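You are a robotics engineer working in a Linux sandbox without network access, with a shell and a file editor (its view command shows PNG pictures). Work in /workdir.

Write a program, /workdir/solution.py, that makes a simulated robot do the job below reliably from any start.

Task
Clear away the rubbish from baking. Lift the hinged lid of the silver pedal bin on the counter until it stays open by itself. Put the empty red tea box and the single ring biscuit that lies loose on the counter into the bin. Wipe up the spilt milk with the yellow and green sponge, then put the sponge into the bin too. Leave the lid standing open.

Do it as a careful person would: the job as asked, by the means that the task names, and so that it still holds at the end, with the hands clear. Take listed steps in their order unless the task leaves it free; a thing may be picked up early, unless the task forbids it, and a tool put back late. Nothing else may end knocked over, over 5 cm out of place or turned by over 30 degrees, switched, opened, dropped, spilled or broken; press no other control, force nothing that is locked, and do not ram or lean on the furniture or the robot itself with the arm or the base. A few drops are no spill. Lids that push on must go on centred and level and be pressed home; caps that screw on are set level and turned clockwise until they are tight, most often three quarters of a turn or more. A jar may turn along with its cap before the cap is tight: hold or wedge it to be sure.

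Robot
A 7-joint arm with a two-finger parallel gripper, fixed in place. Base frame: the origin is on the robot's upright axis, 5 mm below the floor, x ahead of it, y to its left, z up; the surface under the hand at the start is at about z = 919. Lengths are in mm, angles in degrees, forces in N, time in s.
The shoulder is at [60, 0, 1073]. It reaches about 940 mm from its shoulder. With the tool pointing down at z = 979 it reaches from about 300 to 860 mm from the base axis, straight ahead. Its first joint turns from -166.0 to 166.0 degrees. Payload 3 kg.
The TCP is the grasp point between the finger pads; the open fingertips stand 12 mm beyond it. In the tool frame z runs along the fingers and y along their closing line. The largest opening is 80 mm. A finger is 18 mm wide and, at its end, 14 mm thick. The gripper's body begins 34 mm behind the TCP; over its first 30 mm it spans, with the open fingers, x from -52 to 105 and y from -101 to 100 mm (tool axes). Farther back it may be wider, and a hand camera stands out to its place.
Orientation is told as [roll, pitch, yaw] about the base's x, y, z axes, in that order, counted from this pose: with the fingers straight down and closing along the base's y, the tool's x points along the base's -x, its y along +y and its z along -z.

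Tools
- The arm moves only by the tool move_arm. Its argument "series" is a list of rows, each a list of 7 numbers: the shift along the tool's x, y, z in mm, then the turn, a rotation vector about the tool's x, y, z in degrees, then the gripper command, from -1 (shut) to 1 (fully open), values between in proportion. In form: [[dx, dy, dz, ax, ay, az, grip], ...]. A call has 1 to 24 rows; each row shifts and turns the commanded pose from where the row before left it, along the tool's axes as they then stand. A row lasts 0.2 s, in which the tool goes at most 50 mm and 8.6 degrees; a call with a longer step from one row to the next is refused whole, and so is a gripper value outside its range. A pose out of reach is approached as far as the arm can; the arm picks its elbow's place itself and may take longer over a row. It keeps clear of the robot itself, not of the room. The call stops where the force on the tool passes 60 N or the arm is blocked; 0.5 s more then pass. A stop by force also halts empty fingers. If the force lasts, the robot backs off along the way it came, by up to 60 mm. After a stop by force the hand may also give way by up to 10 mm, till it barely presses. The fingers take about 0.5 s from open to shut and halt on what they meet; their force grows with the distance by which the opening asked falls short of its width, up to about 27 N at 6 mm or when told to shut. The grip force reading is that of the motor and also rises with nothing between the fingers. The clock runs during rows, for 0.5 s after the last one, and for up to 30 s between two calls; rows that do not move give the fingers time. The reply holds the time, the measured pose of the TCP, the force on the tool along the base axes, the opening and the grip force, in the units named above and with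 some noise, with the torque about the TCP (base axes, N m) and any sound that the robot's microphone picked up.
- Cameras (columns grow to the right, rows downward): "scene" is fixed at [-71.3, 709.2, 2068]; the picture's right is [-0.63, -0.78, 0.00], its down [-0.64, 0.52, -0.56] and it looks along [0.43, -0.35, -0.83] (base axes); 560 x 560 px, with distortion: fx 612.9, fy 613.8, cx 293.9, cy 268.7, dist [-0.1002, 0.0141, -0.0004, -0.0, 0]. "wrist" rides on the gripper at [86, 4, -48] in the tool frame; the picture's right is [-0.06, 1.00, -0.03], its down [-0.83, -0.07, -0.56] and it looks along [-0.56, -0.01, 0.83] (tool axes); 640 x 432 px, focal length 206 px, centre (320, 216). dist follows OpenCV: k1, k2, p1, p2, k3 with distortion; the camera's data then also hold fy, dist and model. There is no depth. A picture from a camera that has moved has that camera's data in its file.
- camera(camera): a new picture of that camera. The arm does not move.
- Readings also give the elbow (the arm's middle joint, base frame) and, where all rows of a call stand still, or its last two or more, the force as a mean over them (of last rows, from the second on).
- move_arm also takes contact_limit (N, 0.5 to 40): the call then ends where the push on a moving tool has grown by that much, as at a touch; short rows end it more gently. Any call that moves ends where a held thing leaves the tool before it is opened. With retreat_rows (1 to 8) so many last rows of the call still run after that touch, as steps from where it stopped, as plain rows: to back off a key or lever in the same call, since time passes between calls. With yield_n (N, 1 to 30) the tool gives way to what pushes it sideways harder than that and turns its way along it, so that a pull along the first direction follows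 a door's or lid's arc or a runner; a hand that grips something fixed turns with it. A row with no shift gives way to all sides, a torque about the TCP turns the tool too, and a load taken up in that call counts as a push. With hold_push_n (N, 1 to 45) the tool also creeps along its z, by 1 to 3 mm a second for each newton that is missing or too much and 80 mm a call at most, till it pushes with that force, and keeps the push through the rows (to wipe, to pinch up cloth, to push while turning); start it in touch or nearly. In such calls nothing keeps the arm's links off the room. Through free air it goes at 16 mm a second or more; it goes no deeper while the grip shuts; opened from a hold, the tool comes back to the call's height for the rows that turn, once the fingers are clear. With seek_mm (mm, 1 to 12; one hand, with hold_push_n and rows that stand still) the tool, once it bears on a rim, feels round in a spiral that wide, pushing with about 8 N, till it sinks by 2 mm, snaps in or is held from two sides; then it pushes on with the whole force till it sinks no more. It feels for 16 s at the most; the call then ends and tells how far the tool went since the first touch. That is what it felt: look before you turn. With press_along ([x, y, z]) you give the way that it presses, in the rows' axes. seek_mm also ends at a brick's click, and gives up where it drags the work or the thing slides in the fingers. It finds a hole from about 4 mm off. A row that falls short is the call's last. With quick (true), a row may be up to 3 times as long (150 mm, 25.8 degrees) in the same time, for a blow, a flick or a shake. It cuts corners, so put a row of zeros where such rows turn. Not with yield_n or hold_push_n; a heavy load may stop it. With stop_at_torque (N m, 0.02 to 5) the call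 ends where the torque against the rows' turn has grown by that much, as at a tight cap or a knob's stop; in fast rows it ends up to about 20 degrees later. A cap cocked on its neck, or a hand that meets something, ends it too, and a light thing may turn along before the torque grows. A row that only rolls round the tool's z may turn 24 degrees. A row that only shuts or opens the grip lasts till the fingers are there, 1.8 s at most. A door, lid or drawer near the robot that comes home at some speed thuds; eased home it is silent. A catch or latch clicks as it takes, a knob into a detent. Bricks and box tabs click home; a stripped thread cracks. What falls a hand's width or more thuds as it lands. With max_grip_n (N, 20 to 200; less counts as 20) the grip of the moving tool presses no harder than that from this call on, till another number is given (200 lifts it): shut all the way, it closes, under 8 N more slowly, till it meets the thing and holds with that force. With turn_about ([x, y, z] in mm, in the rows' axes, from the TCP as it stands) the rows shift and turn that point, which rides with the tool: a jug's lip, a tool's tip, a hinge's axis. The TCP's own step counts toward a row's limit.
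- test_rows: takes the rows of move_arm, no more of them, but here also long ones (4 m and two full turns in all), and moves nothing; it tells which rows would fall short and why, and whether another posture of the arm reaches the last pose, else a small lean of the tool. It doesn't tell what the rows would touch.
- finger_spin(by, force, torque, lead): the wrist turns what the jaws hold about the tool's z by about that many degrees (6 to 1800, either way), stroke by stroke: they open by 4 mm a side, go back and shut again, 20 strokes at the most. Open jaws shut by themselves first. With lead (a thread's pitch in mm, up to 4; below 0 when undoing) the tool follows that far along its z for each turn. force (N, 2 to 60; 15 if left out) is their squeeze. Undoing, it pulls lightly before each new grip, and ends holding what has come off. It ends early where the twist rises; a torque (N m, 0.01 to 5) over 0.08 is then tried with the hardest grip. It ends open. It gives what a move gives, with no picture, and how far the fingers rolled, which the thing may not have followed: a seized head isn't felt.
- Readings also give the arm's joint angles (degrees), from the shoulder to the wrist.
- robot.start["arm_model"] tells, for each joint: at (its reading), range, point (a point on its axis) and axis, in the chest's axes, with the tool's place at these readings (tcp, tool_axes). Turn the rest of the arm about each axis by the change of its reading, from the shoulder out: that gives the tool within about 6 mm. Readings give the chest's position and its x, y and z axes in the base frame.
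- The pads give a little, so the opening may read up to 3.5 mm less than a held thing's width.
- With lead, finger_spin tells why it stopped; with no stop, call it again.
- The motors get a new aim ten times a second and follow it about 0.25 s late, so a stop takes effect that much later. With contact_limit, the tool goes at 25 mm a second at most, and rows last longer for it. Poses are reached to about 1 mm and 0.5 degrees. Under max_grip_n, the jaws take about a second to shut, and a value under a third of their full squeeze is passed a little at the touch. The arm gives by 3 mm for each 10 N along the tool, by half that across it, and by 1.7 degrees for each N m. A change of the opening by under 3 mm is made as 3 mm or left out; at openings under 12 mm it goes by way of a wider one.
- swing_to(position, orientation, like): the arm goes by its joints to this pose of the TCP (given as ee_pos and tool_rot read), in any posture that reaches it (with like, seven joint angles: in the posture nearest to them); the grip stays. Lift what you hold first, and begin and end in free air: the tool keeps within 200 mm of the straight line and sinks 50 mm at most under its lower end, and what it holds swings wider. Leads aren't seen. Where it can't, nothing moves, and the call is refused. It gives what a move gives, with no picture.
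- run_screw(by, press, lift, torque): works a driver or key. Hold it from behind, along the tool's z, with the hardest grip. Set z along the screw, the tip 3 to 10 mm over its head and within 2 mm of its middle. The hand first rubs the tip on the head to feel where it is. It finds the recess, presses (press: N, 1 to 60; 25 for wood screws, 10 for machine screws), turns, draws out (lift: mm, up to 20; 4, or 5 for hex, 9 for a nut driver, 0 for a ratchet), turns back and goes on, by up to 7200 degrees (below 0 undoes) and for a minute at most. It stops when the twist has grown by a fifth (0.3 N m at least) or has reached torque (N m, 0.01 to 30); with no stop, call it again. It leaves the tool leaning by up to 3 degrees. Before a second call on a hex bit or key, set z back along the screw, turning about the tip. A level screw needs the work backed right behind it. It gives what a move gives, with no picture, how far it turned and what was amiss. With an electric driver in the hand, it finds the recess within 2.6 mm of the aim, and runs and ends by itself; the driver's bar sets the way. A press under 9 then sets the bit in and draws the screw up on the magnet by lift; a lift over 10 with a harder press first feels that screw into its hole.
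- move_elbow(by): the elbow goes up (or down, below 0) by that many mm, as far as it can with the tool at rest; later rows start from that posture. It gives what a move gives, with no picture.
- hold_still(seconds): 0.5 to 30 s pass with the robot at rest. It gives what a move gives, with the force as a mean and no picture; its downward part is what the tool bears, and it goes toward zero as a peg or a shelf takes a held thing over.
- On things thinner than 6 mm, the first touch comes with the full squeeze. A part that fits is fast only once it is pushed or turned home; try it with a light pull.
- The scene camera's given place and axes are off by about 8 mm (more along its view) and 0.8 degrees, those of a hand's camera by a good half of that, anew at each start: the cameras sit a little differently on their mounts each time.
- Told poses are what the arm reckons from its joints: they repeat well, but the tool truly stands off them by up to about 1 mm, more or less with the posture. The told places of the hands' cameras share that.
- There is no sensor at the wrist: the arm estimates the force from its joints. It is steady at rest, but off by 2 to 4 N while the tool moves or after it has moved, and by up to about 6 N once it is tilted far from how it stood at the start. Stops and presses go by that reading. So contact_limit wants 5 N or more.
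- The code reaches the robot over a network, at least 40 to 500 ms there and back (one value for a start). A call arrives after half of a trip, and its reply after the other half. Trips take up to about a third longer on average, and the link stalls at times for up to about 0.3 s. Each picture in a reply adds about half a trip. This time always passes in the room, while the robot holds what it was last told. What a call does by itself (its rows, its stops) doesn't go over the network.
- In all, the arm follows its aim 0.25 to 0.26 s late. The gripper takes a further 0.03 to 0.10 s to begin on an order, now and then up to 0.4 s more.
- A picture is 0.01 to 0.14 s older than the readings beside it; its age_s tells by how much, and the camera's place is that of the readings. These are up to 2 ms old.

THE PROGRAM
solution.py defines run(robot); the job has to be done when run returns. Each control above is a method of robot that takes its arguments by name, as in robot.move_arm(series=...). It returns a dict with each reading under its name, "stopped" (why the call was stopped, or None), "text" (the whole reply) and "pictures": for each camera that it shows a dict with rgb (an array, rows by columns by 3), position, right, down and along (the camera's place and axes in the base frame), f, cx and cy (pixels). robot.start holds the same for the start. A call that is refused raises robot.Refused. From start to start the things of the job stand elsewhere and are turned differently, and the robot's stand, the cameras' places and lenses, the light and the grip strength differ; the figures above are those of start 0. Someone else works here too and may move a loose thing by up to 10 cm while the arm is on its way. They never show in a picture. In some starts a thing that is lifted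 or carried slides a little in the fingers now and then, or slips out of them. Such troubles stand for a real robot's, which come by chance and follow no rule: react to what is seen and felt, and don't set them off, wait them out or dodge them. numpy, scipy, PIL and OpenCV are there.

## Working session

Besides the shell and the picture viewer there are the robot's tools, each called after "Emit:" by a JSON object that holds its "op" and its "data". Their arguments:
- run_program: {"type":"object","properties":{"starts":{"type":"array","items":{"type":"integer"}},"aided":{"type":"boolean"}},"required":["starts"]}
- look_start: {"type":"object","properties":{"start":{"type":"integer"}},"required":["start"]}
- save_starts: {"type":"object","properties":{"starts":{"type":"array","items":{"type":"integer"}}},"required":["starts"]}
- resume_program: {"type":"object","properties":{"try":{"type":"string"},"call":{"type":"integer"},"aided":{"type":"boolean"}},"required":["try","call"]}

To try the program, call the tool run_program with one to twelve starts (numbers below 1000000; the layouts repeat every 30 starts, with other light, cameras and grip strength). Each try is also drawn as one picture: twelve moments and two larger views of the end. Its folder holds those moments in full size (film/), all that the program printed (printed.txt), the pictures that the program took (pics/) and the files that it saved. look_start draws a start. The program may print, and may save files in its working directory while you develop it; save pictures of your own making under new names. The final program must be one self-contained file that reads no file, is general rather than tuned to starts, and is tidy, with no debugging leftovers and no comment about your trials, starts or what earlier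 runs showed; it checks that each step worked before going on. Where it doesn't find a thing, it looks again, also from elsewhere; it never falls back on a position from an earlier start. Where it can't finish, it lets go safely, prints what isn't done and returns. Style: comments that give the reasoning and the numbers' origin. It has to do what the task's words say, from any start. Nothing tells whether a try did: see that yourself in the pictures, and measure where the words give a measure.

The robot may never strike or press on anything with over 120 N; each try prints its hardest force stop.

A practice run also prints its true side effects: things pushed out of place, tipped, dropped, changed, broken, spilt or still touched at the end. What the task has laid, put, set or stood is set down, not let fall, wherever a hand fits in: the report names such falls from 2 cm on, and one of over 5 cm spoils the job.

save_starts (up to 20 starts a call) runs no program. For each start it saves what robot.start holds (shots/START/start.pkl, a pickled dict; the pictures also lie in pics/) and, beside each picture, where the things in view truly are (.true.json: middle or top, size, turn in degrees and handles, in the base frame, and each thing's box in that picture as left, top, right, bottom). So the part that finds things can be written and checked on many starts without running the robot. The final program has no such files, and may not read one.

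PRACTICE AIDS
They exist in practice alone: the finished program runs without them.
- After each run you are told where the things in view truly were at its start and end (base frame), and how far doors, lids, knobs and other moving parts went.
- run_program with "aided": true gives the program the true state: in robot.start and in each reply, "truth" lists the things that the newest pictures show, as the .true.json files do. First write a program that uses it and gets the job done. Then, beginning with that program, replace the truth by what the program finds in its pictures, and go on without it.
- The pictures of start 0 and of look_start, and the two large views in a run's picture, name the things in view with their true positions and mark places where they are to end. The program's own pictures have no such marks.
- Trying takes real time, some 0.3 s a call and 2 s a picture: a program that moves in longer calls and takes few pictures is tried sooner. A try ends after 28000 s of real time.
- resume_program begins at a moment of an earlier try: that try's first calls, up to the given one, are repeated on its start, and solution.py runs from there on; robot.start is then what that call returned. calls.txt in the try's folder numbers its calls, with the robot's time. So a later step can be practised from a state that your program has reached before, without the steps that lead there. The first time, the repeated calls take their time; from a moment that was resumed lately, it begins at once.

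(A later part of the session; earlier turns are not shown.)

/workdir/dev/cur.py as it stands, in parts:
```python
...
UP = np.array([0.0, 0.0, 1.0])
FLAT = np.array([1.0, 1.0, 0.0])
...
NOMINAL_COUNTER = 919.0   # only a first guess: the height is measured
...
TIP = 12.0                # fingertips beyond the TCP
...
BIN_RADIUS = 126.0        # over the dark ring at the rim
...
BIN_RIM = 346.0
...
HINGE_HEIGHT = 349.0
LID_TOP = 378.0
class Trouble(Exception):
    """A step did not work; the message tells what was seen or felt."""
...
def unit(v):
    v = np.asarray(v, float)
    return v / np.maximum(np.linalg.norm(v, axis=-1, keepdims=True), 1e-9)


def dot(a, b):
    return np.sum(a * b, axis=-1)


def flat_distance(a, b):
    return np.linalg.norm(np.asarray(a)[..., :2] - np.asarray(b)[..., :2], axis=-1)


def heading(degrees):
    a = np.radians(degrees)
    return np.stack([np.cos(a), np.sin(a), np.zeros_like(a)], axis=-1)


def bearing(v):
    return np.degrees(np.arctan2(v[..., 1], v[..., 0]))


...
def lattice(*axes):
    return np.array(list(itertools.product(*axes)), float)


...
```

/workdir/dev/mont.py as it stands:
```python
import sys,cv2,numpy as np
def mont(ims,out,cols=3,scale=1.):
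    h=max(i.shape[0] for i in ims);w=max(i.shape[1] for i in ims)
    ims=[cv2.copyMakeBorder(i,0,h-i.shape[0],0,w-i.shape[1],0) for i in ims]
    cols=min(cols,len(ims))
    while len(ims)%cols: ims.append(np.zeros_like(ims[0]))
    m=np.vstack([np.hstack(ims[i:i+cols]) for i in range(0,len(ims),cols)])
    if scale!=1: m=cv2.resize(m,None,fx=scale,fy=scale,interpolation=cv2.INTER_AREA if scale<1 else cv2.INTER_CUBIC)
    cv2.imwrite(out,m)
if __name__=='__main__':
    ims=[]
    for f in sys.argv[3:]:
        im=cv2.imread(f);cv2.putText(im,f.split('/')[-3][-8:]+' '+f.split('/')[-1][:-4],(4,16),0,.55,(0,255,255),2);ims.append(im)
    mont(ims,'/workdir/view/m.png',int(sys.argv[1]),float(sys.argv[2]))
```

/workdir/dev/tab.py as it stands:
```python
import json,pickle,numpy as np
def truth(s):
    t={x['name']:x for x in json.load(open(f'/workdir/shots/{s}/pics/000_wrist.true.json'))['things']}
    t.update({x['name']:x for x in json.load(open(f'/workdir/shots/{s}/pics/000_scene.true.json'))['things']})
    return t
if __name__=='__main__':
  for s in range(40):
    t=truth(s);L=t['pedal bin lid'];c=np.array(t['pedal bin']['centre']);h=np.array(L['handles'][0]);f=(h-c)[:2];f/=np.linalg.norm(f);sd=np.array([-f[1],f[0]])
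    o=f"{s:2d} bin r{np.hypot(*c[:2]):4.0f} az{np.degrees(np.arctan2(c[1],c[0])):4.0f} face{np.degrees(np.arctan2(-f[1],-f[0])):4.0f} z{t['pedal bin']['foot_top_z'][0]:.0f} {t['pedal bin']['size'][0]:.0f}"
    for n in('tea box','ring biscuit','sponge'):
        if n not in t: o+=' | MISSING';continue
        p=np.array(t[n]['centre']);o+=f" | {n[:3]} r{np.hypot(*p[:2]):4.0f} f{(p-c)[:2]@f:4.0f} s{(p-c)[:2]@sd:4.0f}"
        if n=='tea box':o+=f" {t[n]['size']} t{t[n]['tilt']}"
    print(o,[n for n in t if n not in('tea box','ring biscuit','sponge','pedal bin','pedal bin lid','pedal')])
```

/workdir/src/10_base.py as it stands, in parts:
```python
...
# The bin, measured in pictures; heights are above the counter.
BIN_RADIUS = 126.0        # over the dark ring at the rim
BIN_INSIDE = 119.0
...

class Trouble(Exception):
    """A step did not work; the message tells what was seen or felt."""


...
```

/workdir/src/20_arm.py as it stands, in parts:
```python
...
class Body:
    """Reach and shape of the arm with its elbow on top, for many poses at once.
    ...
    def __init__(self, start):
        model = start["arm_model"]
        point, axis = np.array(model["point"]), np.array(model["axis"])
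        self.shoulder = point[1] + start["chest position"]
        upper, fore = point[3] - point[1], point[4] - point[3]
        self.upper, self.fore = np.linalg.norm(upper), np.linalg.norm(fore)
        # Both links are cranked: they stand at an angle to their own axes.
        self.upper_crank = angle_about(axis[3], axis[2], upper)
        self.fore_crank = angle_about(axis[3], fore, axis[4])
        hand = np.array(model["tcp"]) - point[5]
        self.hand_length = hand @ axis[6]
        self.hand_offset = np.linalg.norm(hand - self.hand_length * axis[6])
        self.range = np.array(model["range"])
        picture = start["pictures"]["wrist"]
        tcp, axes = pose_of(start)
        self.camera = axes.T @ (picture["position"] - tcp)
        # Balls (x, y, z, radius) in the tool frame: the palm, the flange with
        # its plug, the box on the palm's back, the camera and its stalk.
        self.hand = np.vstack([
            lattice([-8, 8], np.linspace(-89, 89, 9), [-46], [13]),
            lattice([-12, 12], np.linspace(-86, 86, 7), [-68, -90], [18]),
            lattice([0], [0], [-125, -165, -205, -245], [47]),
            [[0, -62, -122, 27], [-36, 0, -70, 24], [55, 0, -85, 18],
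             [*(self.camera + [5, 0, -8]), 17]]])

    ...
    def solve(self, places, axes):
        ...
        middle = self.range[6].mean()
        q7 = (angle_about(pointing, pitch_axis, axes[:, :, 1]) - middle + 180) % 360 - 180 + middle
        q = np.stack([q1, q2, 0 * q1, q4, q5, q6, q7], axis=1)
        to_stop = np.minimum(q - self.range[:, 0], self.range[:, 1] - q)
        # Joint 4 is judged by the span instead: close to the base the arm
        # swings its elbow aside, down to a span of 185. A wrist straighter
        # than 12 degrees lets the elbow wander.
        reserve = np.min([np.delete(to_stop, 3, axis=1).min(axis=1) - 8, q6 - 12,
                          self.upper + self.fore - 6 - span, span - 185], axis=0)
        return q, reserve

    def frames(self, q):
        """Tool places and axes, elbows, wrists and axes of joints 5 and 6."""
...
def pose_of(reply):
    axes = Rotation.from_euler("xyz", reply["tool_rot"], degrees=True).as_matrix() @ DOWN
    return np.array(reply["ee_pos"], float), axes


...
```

```bash
cd /workdir
python3 - <<'E'
s=open('/workdir/src/20_arm.py').read()
s=s.replace("""                          self.upper + self.fore - 6 - span, span - 185], axis=0)
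        return q, reserve
""","""                          self.upper + self.fore - 6 - span, span - 185], axis=0)
        settled = np.abs(dot(pitch_axis, side)) < 0.02
        return q, np.where(settled, reserve, np.minimum(reserve, -1))
""")
open('/workdir/src/20_arm.py','w').write(s)
E
cat > src/30_view.py <<'E'
# ------------------------------------------------------------ the hand camera

class Mount:
    """How far the hand camera truly sits from its told place, and the counter's height.

    The counter's grain must fall on the same spots in all views; the shift,
    turn and height that make it so are found by least squares.
    """

    def __init__(self):
        self.shift, self.twist = np.zeros(3), np.zeros(3)
        self.counter = NOMINAL_COUNTER

    def calibrate(self, views, centre, half):
        for reach in (30, 10):   # mm by which views may disagree before and after a first fit
            pairs = self._matches(views, Plan(centre, half, 2.5), int(reach / 2.5))
            if sum(len(pixels) for _, _, pixels, _ in pairs) < 60:
                raise Trouble("too little of the counter's grain is seen to measure its height")

            def misfit(x):
                self.shift, self.twist, self.counter = x[:3], x[3:6], x[6]
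                apart = [(a.onto(at_a, x[6]) - b.onto(at_b, x[6]))[:, :2].ravel()
                         for a, b, at_a, at_b in pairs]
                # The told place is good to about 4 mm and half a degree.
                return np.concatenate(apart + [x[:3] / 4, x[3:6] / 0.5])
            misfit(least_squares(misfit, [*self.shift, *self.twist, self.counter], loss="soft_l1",
                                 f_scale=0.7, x_scale=[4, 4, 4, 0.5, 0.5, 0.5, 4]).x)

    def _matches(self, views, plan, reach, half=12):
        maps = [view.grain(plan) for view in views]
        rim = half + reach
        whole = [ndimage.minimum_filter(seen, 2 * rim + 1, mode="constant") for _, seen in maps]
        pairs = []
        for i, j in itertools.combinations(range(len(views)), 2):
            found = []
            for row, col in np.argwhere((whole[i] & whole[j])[::16, ::16]) * 16:
                patch = maps[i][0][row - half:row + half + 1, col - half:col + half + 1]
                window = maps[j][0][row - rim:row + rim + 1, col - rim:col + rim + 1]
                likeness = cv2.matchTemplate(window, patch, cv2.TM_CCOEFF_NORMED)
                _, best, _, (u, v) = cv2.minMaxLoc(likeness)
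                if best < 0.55 or not (0 < u < 2 * reach and 0 < v < 2 * reach):
                    continue
                fine = peak_offset(likeness[v, u - 1:u + 2]), peak_offset(likeness[v - 1:v + 2, u])
                # An edge matches all along itself; grain matches in one place.
                likeness[max(v - 3, 0):v + 4, max(u - 3, 0):u + 4] = 0
                if likeness.max() < 0.75 * best:
                    found.append([col, row, col + u - reach + fine[0], row + v - reach + fine[1]])
            if len(found) >= 5:
                found = np.array(found)
                pairs.append((views[i], views[j], views[i].project(plan.place(found[:, :2], self.counter)),
                              views[j].project(plan.place(found[:, 2:], self.counter))))
        return pairs


def peak_offset(three):
    """Top of the parabola through three samples, from the middle one."""
    return 0.5 * (three[0] - three[2]) / min(three[0] - 2 * three[1] + three[2], -1e-6)


def blur(image, sigma):
    return cv2.GaussianBlur(np.asarray(image, np.float32), (0, 0), sigma)


def sample(image, pixels):
    """Values of an image at (column, row) places in an array of any shape; 0 outside."""
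    flat = np.asarray(pixels, np.float32).reshape(-1, 2)
    table = np.resize(flat, (len(flat) // 256 + 1, 256, 2))
    values = cv2.remap(image, table, None, cv2.INTER_LINEAR)
    return values.reshape(-1, *image.shape[2:])[:len(flat)].reshape(*np.shape(pixels)[:-1], *image.shape[2:])


class Plan:
    """A square grid seen from above: columns run along x, rows along y."""

    def __init__(self, centre, half, cell):
        self.cell = cell
        self.corner = np.asarray(centre, float)[:2] - half
        self.size = int(2 * half / cell) + 1

    def place(self, cells, z):
        xy = self.corner + np.asarray(cells, float) * self.cell
        return np.concatenate([xy, np.full(xy.shape[:-1] + (1,), z)], axis=-1)

    def cells(self, places):
        return (np.asarray(places)[..., :2] - self.corner) / self.cell

    def places(self, z):
        return self.place(np.dstack(np.meshgrid(range(self.size), range(self.size))), z)


class View:
    """One picture of the hand camera, with the hand itself masked out."""

    def __init__(self, picture, mount, pose, opening):
        self.rgb = picture["rgb"].astype(np.float32)
        self.mount, self.pose = mount, pose
        self.told_place = np.array(picture["position"], float)
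        told_axes = np.array([picture["right"], picture["down"], picture["along"]], float).T
        self.told_axes = Rotation.from_matrix(told_axes).as_matrix()
        self.focal, self.middle = picture["f"], np.array([picture["cx"], picture["cy"]])
        self.open = np.ones(self.rgb.shape[:2], np.float32)
        self._slopes = {}
        place, axes = pose
        self.hide(place + lattice([-30, 25], [-105, 105], [-33]) @ axes.T)
        self.open[int(self.project(place + axes @ [-30, 0, -33])[1]):] = 0
        for side in (-1, 1):
            finger = np.vstack([lattice([-12, 12], [-3, 17], [TIP + 3]), lattice([-14, 14], [-3, 31], [-45])])
            self.hide(place + (finger + [0, opening / 2, 0]) * [1, side, 1] @ axes.T)

    @property
    def place(self):
        return self.told_place + self.told_axes @ self.mount.shift

    @property
    def axes(self):
        return self.told_axes @ Rotation.from_rotvec(self.mount.twist, degrees=True).as_matrix()

    def project(self, places):
        seen = (places - self.place) @ self.axes
        return self.middle + self.focal * seen[..., :2] / np.maximum(seen[..., 2:], 1.0)

    def rays(self, pixels):
        xy = (np.asarray(pixels, float) - self.middle) / self.focal
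        return np.concatenate([xy, np.ones(xy.shape[:-1] + (1,))], axis=-1) @ self.axes.T

    def onto(self, pixels, z):
        """Where the rays through these pixels meet the level plane at z."""
        rays, place = self.rays(pixels), self.place
        return place + rays * (z - place[2]) / np.minimum(rays[..., 2:], -1e-3)

    def outline(self, places):
        """Mask of the pixels that the convex body with these corners covers."""
        mask = np.zeros(self.open.shape, np.uint8)
        ahead = (places - self.place) @ self.axes[:, 2] > 5
        if ahead.sum() >= 3:
            cv2.fillConvexPoly(mask, cv2.convexHull(self.project(places[ahead]).round().astype(np.int32)), 1)
        return mask > 0

    def hide(self, places):
        self.open[self.outline(places)] = 0

    def from_above(self, plan, height=0.0):
        """The picture laid on a level plane, and where it shows that plane well."""
        places = plan.places(self.mount.counter + height)
        pixels = self.project(places)
        # Flatter than about 27 degrees, a pixel smears over too long a strip.
        steep = flat_distance(places, self.place) < 2 * (self.place[2] - places[..., 2])
        return sample(self.rgb, pixels), (sample(self.open, pixels) > 0.99) & steep

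    def grain(self, plan):
        """The counter's fine pattern from above, free of lighting and of strong edges."""
        rgb, seen = self.from_above(plan)
        shade = np.log(rgb.mean(axis=2) + 10)
        fine = blur(shade, 0.8) - blur(shade, 3)
        return fine / np.sqrt(blur(fine ** 2, 3) + 1e-4), seen

    def slopes(self, sigma):
        """Change of log colour along columns and along rows, per blur width."""
        if sigma not in self._slopes:
            soft = np.log(blur(self.rgb, sigma) + 15)
            self._slopes[sigma] = [cv2.Sobel(soft, -1, dx, 1 - dx) * (sigma + 0.7) / 8 for dx in (1, 0)]
        return self._slopes[sigma]

    def edges(self, places, directions, sigma):
        """For points on a model's edges: how clearly (0 to 1) the picture has an
        edge running that way there, and whether the point is in sight."""
        pixels = self.project(places)
        run = unit(self.project(places + directions) - pixels).astype(np.float32)
        dx, dy = (sample(slope, pixels) for slope in self.slopes(sigma))
        across = np.linalg.norm(dx * run[..., 1:] - dy * run[..., :1], axis=-1)
        along = np.linalg.norm(dx * run[..., :1] + dy * run[..., 1:], axis=-1)
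        strength = np.maximum(across - 2 * along, 0)
        seen = sample(self.open, pixels)
        return seen * strength / (strength + 0.15), seen


def climb(score, start, steps, rounds):
    """Search uphill from start; score takes rows of parameters. Steps halve each round."""
    best, steps = np.array(start, float), np.array(steps, float)
    eye = np.eye(len(best))
    ways = [sign * row for row in eye for sign in (-2, -1, 1, 2)]
    ways += [a * eye[i] + b * eye[j] for i, j in itertools.combinations(range(len(best)), 2)
             for a in (-1, 1) for b in (-1, 1)]
    ways = np.array([0 * best] + ways)
    for _ in range(rounds):
        for _ in range(8):
            values = score(best + ways * steps)
            choice = int(np.argmax(values))
            best = best + ways[choice] * steps
            if choice == 0:
                break
        steps = steps / 2
    return best, values[choice]


E
cat > src/40_bin.py <<'E'
# --------------------------------------------------------- finding bin and bowl

class Bin:
    """The pedal bin: foot is the middle of its base, back points from tab to hinge."""

    def __init__(self, foot, facing):
        self.foot, self.facing = foot, facing
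        self.back = heading(facing)
        self.hinge = foot + BIN_RADIUS * self.back + HINGE_HEIGHT * UP
        self.lid = 0.0

    def along_lid(self, degrees):
        """Direction from the hinge to the tab with the lid open so far."""
        angle = np.radians(np.asarray(degrees, float))[..., None]
        return -self.back * np.cos(angle) + UP * np.sin(angle)

    def corners(self):
        ring = (BIN_RADIUS + 6) * heading(np.arange(0.0, 360, 15))
        return self.foot + np.vstack([ring + h * UP for h in np.linspace(0, LID_TOP - 10, 6)])


def ring_edges(view, centres, radius, sigma, near_side_only=False):
    out = heading(np.arange(0.0, 360, 7.5))
    places = centres[:, None] + np.reshape(radius, (-1, 1, 1)) * out
    clear, seen = view.edges(places, np.cross(UP, out), sigma)
    if near_side_only:
        facing = dot(view.place - places, out) > 0
        clear, seen = clear * facing, seen * facing
    return clear, seen


def mean_clearness(parts, at_least):
    """Mean over the edge points in sight; fewer than at_least count as missing edges."""
    clear = sum(c.sum(axis=1) for c, _ in parts)
    return clear / np.maximum(sum(s.sum(axis=1) for _, s in parts), at_least)


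def bin_score(views, feet, sigma):
    """How well the pictures show a bin at these feet: its dark rings and its two flanks."""
    parts = []
    for view in views:
        parts.append(ring_edges(view, feet + (BIN_RIM + 2) * UP, BIN_RADIUS, sigma))
        parts.append(ring_edges(view, feet + (BIN_RIM - 10) * UP, BIN_RADIUS, sigma, True))
        parts.append(ring_edges(view, feet + 22 * UP, BIN_RADIUS - 1, sigma, True))
        to_camera = (view.place - feet) * FLAT
        graze = np.degrees(np.arccos(np.minimum((BIN_RADIUS - 1) / np.linalg.norm(to_camera, axis=1), 1)))
        for side in (-1, 1):
            flank = feet + (BIN_RADIUS - 1) * heading(bearing(to_camera) + side * graze)
            parts.append(view.edges(flank[:, None] + np.linspace(20, 320, 16)[:, None] * UP, UP, sigma))
    return mean_clearness(parts, 40 * len(views))


def find_bin_foot(views, shoulder, counter):
    feet = lattice(range(-400, 900, 16), range(-900, 900, 16), [counter])
    feet = feet[np.abs(flat_distance(feet, shoulder) - 620) < 220]
    values = bin_score(views, feet, 2.5)
    fits = []
    for _ in range(4):
        guess = feet[np.argmax(values)]
        values[flat_distance(feet, guess) < 60] = 0
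        fits.append(climb(lambda xy: bin_score(views, np.c_[xy, [counter] * len(xy)], 1.0), guess[:2], [5, 5], 4))
    print([(f[0].round(),round(float(f[1]),2)) for f in fits])
    xy, value = max(fits, key=lambda fit: fit[1])
    return np.array([*xy, counter]), value


E
cat > dev/t1.py <<'E'
from cur import *
import pickle,time,sys
np.set_printoptions(suppress=True,precision=1,linewidth=200)
out={}
for s in range(12):
    st,S,T=pickle.load(open(f'../runs/010_start{s}/shots.pkl','rb'));B=Body(st);M=Mount()
    V=[View(P,M,(P['tcp'],P['R']),P['width']) for P in S]+[View(st['pictures']['wrist'],M,pose_of(st),80)]
    t=time.time();M.calibrate(V,[450,150],800);t1=time.time()
    f,v=find_bin_foot(V[:-1],B.shoulder,M.counter)
    print(s,M.shift,M.twist,round(M.counter-T['pedal bin']['foot_top_z'][0],1),f[:2]-T['pedal bin']['centre'][:2],round(v,2),round(t1-t,1),round(time.time()-t1,1))
    out[s]=(M.shift,M.twist,M.counter,f)
pickle.dump(out,open('cal.pkl','wb'))
E
cat src/*.py > dev/cur.py; cd dev; python3 t1.py
```

```text
[(array([336., 559.]), 0.34), (array([716., 445.]), 0.18), (array([766., 404.]), 0.15), (array([639., 427.]), 0.11)]
0 [-2.3  1.4 -2.9] [-0.2  0.4 -0.2] 2.5 [1.  5.1] 0.34 3.1 1.1
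[(array([624.,  16.]), 0.34), (array([ 823., -323.]), 0.17), (array([810., 315.]), 0.11), (array([738., 309.]), 0.12)]
1 [ 0.1 -0.6 -0.1] [ 0.2  0.3 -0.6] -2.4 [6.  2.8] 0.34 3.0 1.1
[(array([458., 492.]), 0.37), (array([641., 280.]), 0.13), (array([206., 478.]), 0.13), (array([218., 808.]), 0.13)]
2 [ 3.8 -3.5  2.9] [ 0.4  0.1 -0.3] 1.1 [2.8 5. ] 0.37 3.7 1.1
[(array([333., 587.]), 0.34), (array([733., 458.]), 0.19), (array([770., 425.]), 0.17), (array([283., 568.]), 0.11)]
3 [ 2.8 -0.1  4.4] [-0.2 -0.1  0.4] -0.3 [-3.1  4.8] 0.34 2.7 1.1
[(array([434., 490.]), 0.35), (array([176., 502.]), 0.14), (array([642., 331.]), 0.12), (array([189., 443.]), 0.14)]
4 [ 0.3  1.1 -3.8] [ 0.2 -0.2 -0.6] -0.5 [0.9 6.1] 0.35 3.1 1.1
[(array([481., 484.]), 0.41), (array([329., 772.]), 0.17), (array([302., 675.]), 0.13), (array([672., 299.]), 0.12)]
5 [-3.2  4.1 -1.9] [ 0.3 -0.1 -0.3] 1.6 [2.6 4.9] 0.41 3.5 1.1
[(array([603.,   3.]), 0.35), (array([ 821., -299.]), 0.15), (array([688., 343.]), 0.15), (array([544.,  14.]), 0.12)]
6 [-0.9  5.  -3.5] [ 0.4  0.3 -0.1] 3.5 [5.  0.9] 0.35 2.7 1.0
[(array([614., 454.]), 0.39), (array([847., 147.]), 0.2), (array([851., 206.]), 0.16), (array([877., -27.]), 0.14)]
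7 [4.1 1.9 4.1] [-0.2 -0.2 -0.3] 3.0 [3.2 3.8] 0.39 3.0 1.1
[(array([276., 658.]), 0.37), (array([654., 544.]), 0.2), (array([809., 372.]), 0.18), (array([753., 428.]), 0.12)]
8 [ 1.2 -0.5 -0.5] [ 0.3 -0.4 -0.5] 0.3 [1.8 4.6] 0.37 3.1 1.1
[(array([416., 524.]), 0.36), (array([162., 510.]), 0.12), (array([ 58., 540.]), 0.1), (array([177., 605.]), 0.11)]
9 [ 3.6  4.2 -1.8] [ 0.  -0.2 -0.1] -0.3 [3. 5.] 0.36 2.6 1.1
[(array([170., 681.]), 0.27), (array([655., 443.]), 0.12), (array([599., 458.]), 0.11), (array([431., 572.]), 0.12)]
10 [1.6 1.4 6.9] [ 0.1 -0.1 -0.3] 1.9 [-2.6  5.9] 0.27 2.4 1.1
[(array([376., 514.]), 0.32), (array([ 14., 556.]), 0.12), (array([110., 510.]), 0.13), (array([210., 412.]), 0.11)]
11 [ 8.  -2.  -7.7] [ 0.1 -0.3  0.1] 3.5 [0.5 4.2] 0.32 2.5 1.0
```

```bash
cd /workdir/dev; cat > t2.py <<'E'
from cur import *
import pickle
from mont import mont
np.set_printoptions(suppress=True,precision=2,linewidth=200)
st,S,T=pickle.load(open(f'../runs/010_start0/shots.pkl','rb'));M=Mount()
mk=lambda P,w=80:View(P,M,(P['tcp'],P['R']),w)
S3=[P for P in pickle.load(open('../runs/003_start0/shots.pkl','rb')) if 'dist' not in P]
S4=[P for P in pickle.load(open('../runs/004_start0/shots.pkl','rb')) if 'dist' not in P]
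S5=[P for P in pickle.load(open('../runs/005_start0/shots.pkl','rb')) if 'dist' not in P]
V=[mk(P) for P in S]+[mk(S3[3],0),mk(S5[0]),mk(S5[6]),mk(S5[11]),mk(S4[-4])]
M.calibrate(V,[450,150],800);print(M.shift,M.twist,M.counter)
c=np.array([335.3,554.4,919]);fa=63.3
ims=[]
def lab(im,xs,ys):
    im=np.clip(255*(im/255)**.7,0,255).astype(np.uint8)[...,::-1].copy()
    for v,p in xs: cv2.line(im,(int(p),0),(int(p),8),(0,255,255));cv2.putText(im,str(v),(int(p)-10,20),0,.35,(0,255,255))
    for v,p in ys: 
        cv2.putText(im,str(v),(10,int(p)+4),0,.35,(0,255,255))
        for _,q in xs: cv2.circle(im,(int(q),int(p)),1,(0,0,255))
    return im
# cylinder unwrap
for P,w,lo in((S3[6],0,300),(S3[5],0,300),(S5[14],26,-30)):
    v=mk(P,w);a0=bearing(v.place-c);A,H=np.meshgrid(np.linspace(-80,80,500),lo+100-np.arange(400)/4)
    ims.append(lab(sample(v.rgb,v.project(c+126*heading(a0+A)+H[...,None]*UP)),[(a,(a+80)/160*500) for a in range(-60,80,20)],[(h,(lo+100-h)*4) for h in range(lo,lo+100,10)]))
for P,h in((S3[2],353),(S4[-3],346),(S4[-4],44)):
    v=mk(P);X,Y=np.meshgrid(np.arange(640)/2-160,np.arange(660)/2-190)
    ims.append(lab(sample(v.rgb,v.project(c+X[...,None]*heading(fa+90)+Y[...,None]*heading(fa)+h*UP)),[(a,(a+160)*2) for a in range(-140,160,20)],[(a,(a+190)*2) for a in range(-180,140,20)]))
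mont(ims,'../view/m.png',3)
E
python3 t2.py
```

```text
[-3.29  0.5  -1.5 ] [-0.3   0.34 -0.13] 919.5771218590012
```

View /workdir/view/m.png

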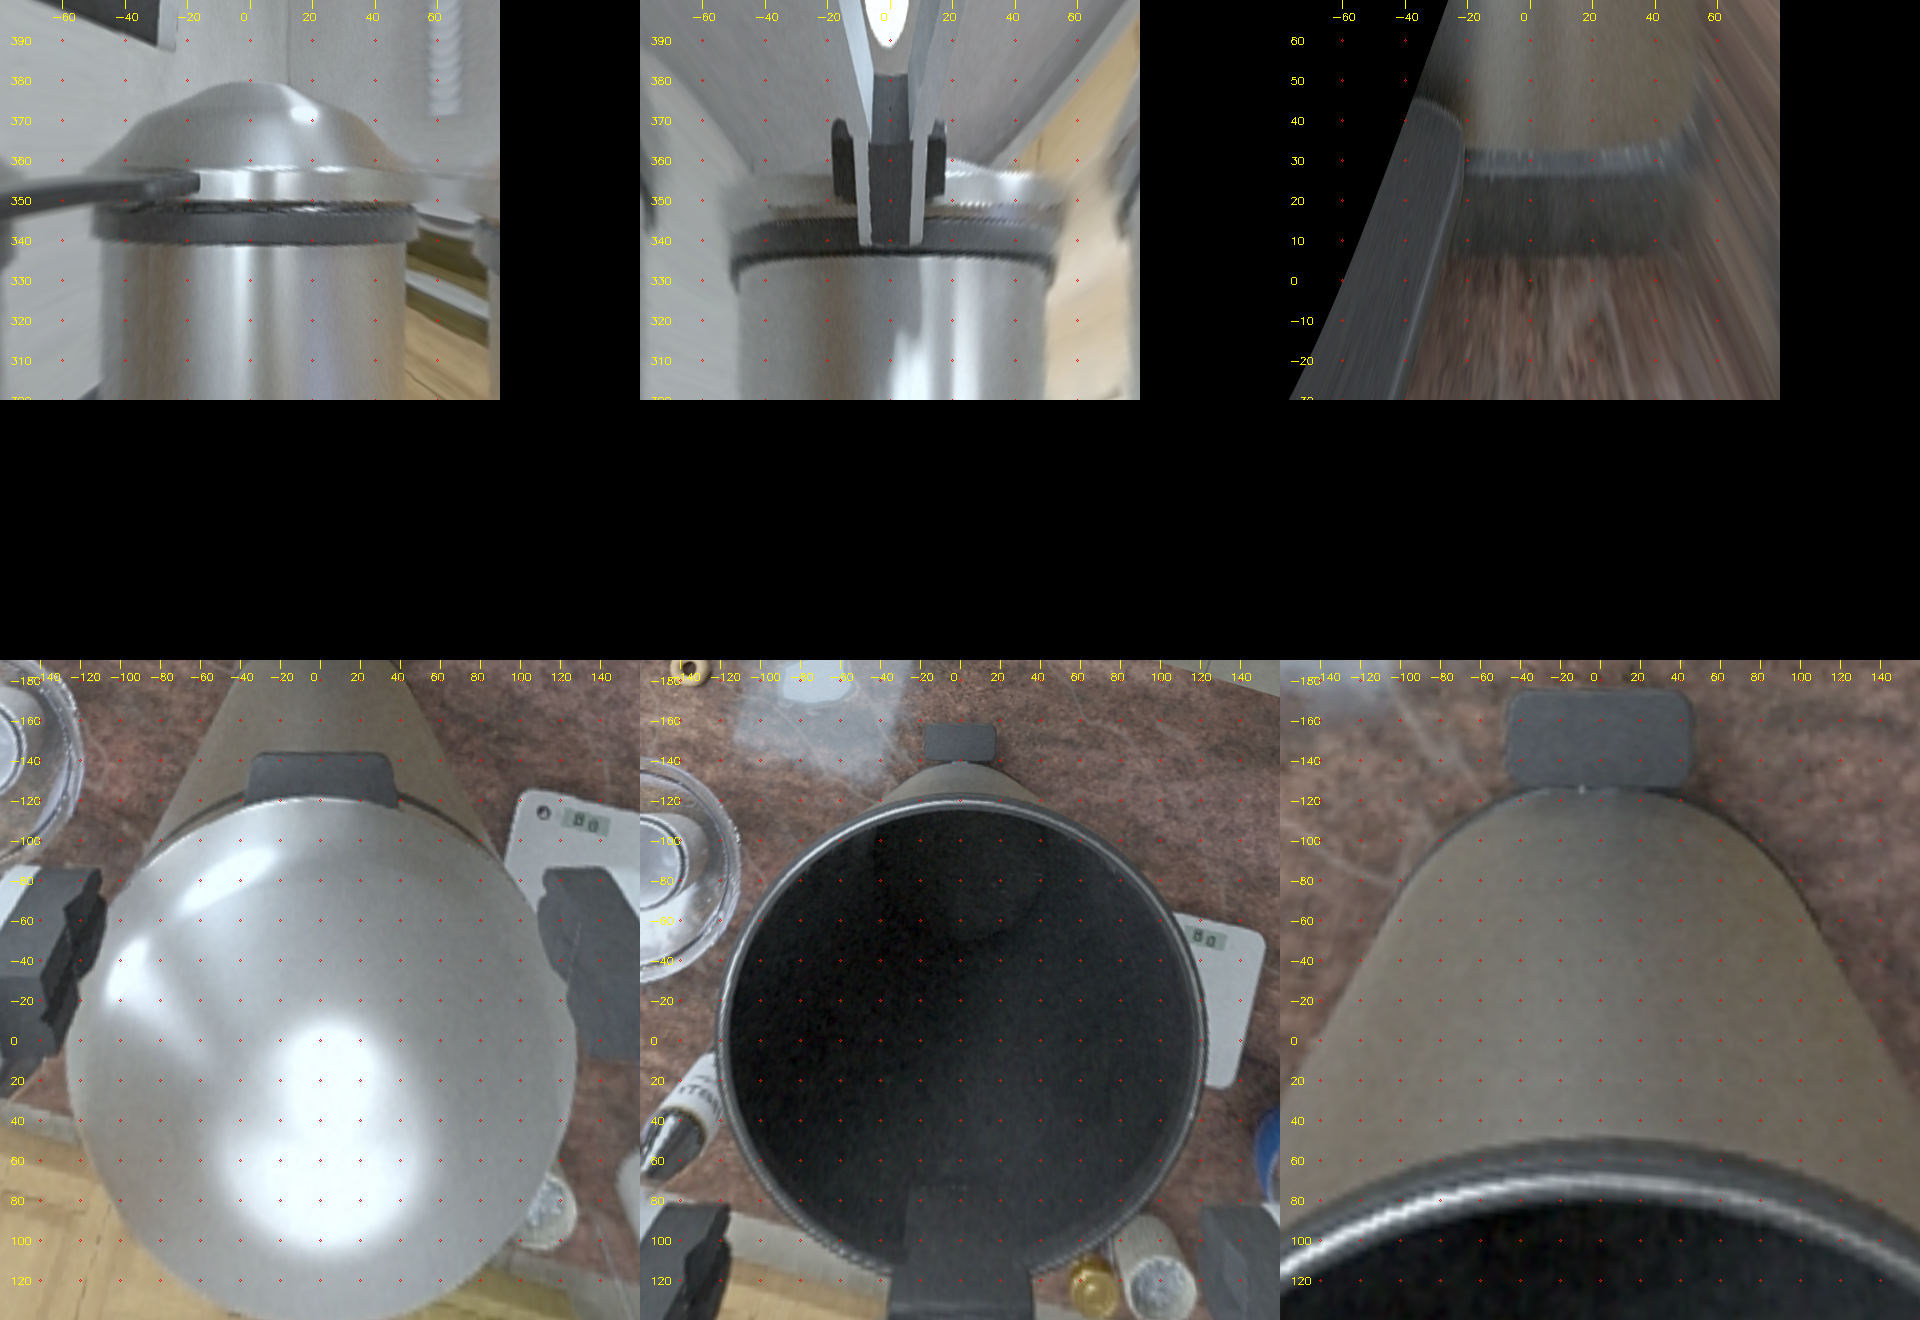

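```bash
cd /workdir; python3 - <<'E'
s=open('src/10_base.py').read()
a=s.index('BIN_RADIUS = 126');b=s.index('class Trouble')
s=s[:a]+'''BIN_RADIUS = 123.5        # over the dark ring at the rim, and the lid
BIN_WALL = 120.0
BIN_INSIDE = 115.0
BIN_RIM = 347.0
BIN_FLOOR = 24.0
HINGE = (126.0, 349.0)    # behind the middle, height
LID_TOP = 380.0
TAB = (124.0, 145.0, 37.0, 353.0)     # from, to (before the middle), half width, top
PEDAL = (127.0, 175.0, 47.0, 44.0)


'''+s[b:]
open('src/10_base.py','w').write(s)
s=open('src/40_bin.py').read()
s=s.replace("foot + BIN_RADIUS * self.back + HINGE_HEIGHT * UP","foot + HINGE[0] * self.back + HINGE[1] * UP")
s=s[:s.index('def ring_edges')]+'''def ring_edges(view, centres, radius, sigma, side=0):
    """Edge clearness round level circles; side 1 keeps the near part, -1 the far part."""
    out = heading(np.arange(0.0, 360, 7.5))
    places = centres[:, None] + np.reshape(radius, (-1, 1, 1)) * out
    clear, seen = view.edges(places, np.cross(UP, out), sigma)
    keep = side * dot(view.place - places, out) >= 0
    return clear * keep, seen * keep


def plate_edges(view, feet, facings, plate, sigma):
    """Edge clearness along the front and both ends of the tab or the pedal."""
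    inner, outer, half, top = plate
    front, across = -heading(facings)[:, None], heading(facings + 90)[:, None]
    spots = np.vstack([lattice([outer], np.linspace(9 - half, half - 9, 8), [0], [1]),
                       lattice(np.linspace(inner, outer - 7, 6), [-half, half], [1], [0])]).T[:, :, None]
    return view.edges(feet[:, None] + top * UP + spots[0] * front + spots[1] * across,
                      spots[2] * front + spots[3] * across, sigma)


def mean_clearness(parts, at_least):
    """Mean over the edge points in sight; fewer than at_least count as missing edges."""
    clear = sum(c.sum(axis=1) for c, _ in parts)
    return clear / np.maximum(sum(s.sum(axis=1) for _, s in parts), at_least)


def bin_score(views, rows, sigma, shut):
    """How well the pictures show a bin at rows of (x, y): its rings and its flanks."""
    feet = np.c_[rows[:, :2], np.full(len(rows), views[0].mount.counter)]
    # (radius, height, side): the lower edge of the dark ring, the top of the
    # dark base, and either the lid's edge or the mouth.
    rings = [(BIN_RADIUS, BIN_RIM - 10, 1), (BIN_WALL, 22, 1)]
    if shut:
        rings += [(BIN_RADIUS, BIN_RIM + 2, 1), (BIN_RADIUS, BIN_RIM + 9, -1)]
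    else:
        rings += [(BIN_INSIDE, BIN_RIM - 1, 0), (BIN_RADIUS, BIN_RIM - 2, -1)]
    parts = []
    for view in views:
        parts += [ring_edges(view, feet + height * UP, radius, sigma, side) for radius, height, side in rings]
        to_camera = (view.place - feet) * FLAT
        graze = np.degrees(np.arccos(np.minimum(BIN_WALL / np.linalg.norm(to_camera, axis=1), 1)))
        for side in (-1, 1):
            flank = feet + BIN_WALL * heading(bearing(to_camera) + side * graze)
            parts.append(view.edges(flank[:, None] + np.linspace(30, 320, 12)[:, None] * UP, UP, sigma))
    return mean_clearness(parts, 40 * len(views))


def best_fit(score, rows, steps, tries=4):
    """Try all rows on blurred edges, then climb from the best few on sharp ones."""
    values = score(rows, 2.5)
    fits = []
    for _ in range(tries):
        guess = rows[np.argmax(values)]
        values[flat_distance(rows, guess) < 8 * steps[0]] = 0
        fits.append(climb(lambda near: score(near, 1.0), guess, steps, 4))
    return max(fits, key=lambda fit: fit[1])


def find_bin(views, spots, shoulder, shut):
    """The bin, sought at these (x, y), or None."""
    xy, clearness = best_fit(lambda rows, sigma: bin_score(views, rows, sigma, shut), spots, [5, 5])
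    foot = np.array([*xy, views[0].mount.counter])
    # Tab and pedal tell which way it faces; from behind they would not be in reach.
    facings = bearing(foot - shoulder) + np.arange(-90, 90, 0.5)
    feet = np.tile(foot, (len(facings), 1))
    values = mean_clearness([plate_edges(view, feet, facings, plate, 1.0) for view in views
                             for plate in ((TAB, PEDAL) if shut else (PEDAL,))], 10 * len(views))
    DEBUG('bin', xy, clearness, values.max())
    if clearness < 0.25:
        return None
    return Bin(foot, facings[np.argmax(ndimage.gaussian_filter1d(values, 1.5))])


def find_bowl(views, spots):
    """Middle and radius of the glass bowl's rim, the one thing in the way that
    has no colour of its own; None if no such ring is seen. It is about 255 mm
    wide and 100 mm high, with a lip 15 mm broad."""
    counter = views[0].mount.counter

    def score(rows, sigma):
        centres = np.c_[rows[:, :2], counter + 0.78 * rows[:, 2]]
        return mean_clearness([ring_edges(view, centres, rows[:, 2] - inward, sigma)
                               for view in views for inward in (0, 15)], 50 * len(views))
    best, clearness = best_fit(lambda rows, sigma: score(rows, 0.7 * sigma),
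                               np.c_[spots, np.full(len(spots), 128)], [5, 5, 3])
    DEBUG('bowl', best, clearness)
    return best if clearness > 0.15 else None


'''
open('src/40_bin.py','w').write(s)
E
cat > src/15_debug.py <<'E'
def DEBUG(*a):
    print('  #', *[np.round(x, 2).tolist() if isinstance(x, (np.ndarray, float, np.floating)) and np.asarray(x).dtype != np.float32 else (np.round(np.asarray(x, float), 2).tolist() if isinstance(x, (np.ndarray, np.floating)) else x) for x in a])


E
cat > dev/t3.py <<'E'
from cur import *
import pickle,time,sys
from mont import mont
np.set_printoptions(suppress=True,precision=1,linewidth=200)
cal=pickle.load(open('cal.pkl','rb'));ims=[]
for s in range(12):
    st,S,T=pickle.load(open(f'../runs/010_start{s}/shots.pkl','rb'));B=Body(st);M=Mount();M.shift,M.twist,M.counter,_=cal[s]
    V=[View(P,M,(P['tcp'],P['R']),P['width']) for P in S]
    sp=lattice(range(-400, 900, 16), range(-900, 900, 16));sp=sp[abs(flat_distance(sp,B.shoulder)-620)<220]
    b=find_bin(V,sp,B.shoulder,True)
    print(s,b.foot[:2]-T['pedal bin']['centre'][:2],round(b.facing-90-T['pedal bin']['yaw'],1))
    for v in V:v.hide(b.corners())
    sp=lattice(range(-400, 1200, 12), range(-1000, 1100, 12));sp=sp[(abs(flat_distance(sp,B.shoulder)-750)<400)&(flat_distance(sp,b.foot)<800)&(flat_distance(sp,b.foot)>240)]
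    bw=find_bowl(V,sp)
    pl=Plan(b.foot+heading(b.facing-100)*380,470,2)
    R=[v.from_above(pl) for v in V];A=np.array([np.where(m[...,None],r,np.nan) for r,m in R])
    im=np.nan_to_num(np.nanmedian(A,0)).astype(np.uint8)[...,::-1].copy()
    if bw is not None: cv2.circle(im,pl.cells(bw).astype(int),int(bw[2]/2),(0,255,0))
    ims.append(im)
mont(ims,'../view/m.png',4)
E
cat src/*.py > dev/cur.py; cd dev; python3 t3.py 2>&1 | grep -v -i -e warn -e nanmed
```

```text
  # bin [335.38, 554.75] 0.4 0.28
0 [0.4 0.8] 0.1
  # bowl [673.62, 376.88, 129.88] 0.44
  # bin [619.0, 15.75] 0.42 0.39
1 [1.  2.8] 0.6
  # bowl [768.38, -326.62, 130.25] 0.34
  # bin [453.38, 487.62] 0.43 0.36
2 [-1.6  0.6] 0.1
  # bowl [802.5, 376.88, 129.5] 0.43
  # bin [334.12, 582.38] 0.39 0.38
3 [-1.9  0.4] -0.2
  # bowl [692.0, 416.62, 129.88] 0.42
  # bin [432.0, 485.75] 0.4 0.29
4 [-1.   1.8] 1.1
  # bowl [782.25, 389.5, 129.12] 0.41
  # bin [476.88, 479.12] 0.45 0.34
5 [-1.1  0.1] -0.0
  # bowl [856.62, 349.38, 126.88] 0.37
  # bin [598.0, 4.5] 0.4 0.38
6 [0.  2.5] 1.0
  # bowl [781.0, -289.5, 129.12] 0.33
  # bin [609.62, 450.25] 0.45 0.3
7 [-1.4  0.2] -0.2
  # bowl [802.5, 147.0, 127.25] 0.47
  # bin [273.25, 652.62] 0.38 0.31
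8 [-0.8 -0.4] -0.1
  # bowl [621.25, 510.75, 127.62] 0.45
  # bin [412.88, 519.62] 0.39 0.3
9 [-0.1  0.6] -0.2
  # bowl [791.12, 438.75, 127.62] 0.35
  # bin [170.38, 675.25] 0.28 0.34
10 [-2.6  0.2] 0.7
  # bowl [508.88, 784.25, 127.25] 0.26
  # bin [373.38, 509.88] 0.36 0.34
11 [-1.6 -0.1] 0.9
  # bowl [804.38, 426.12, 131.0] 0.38
```

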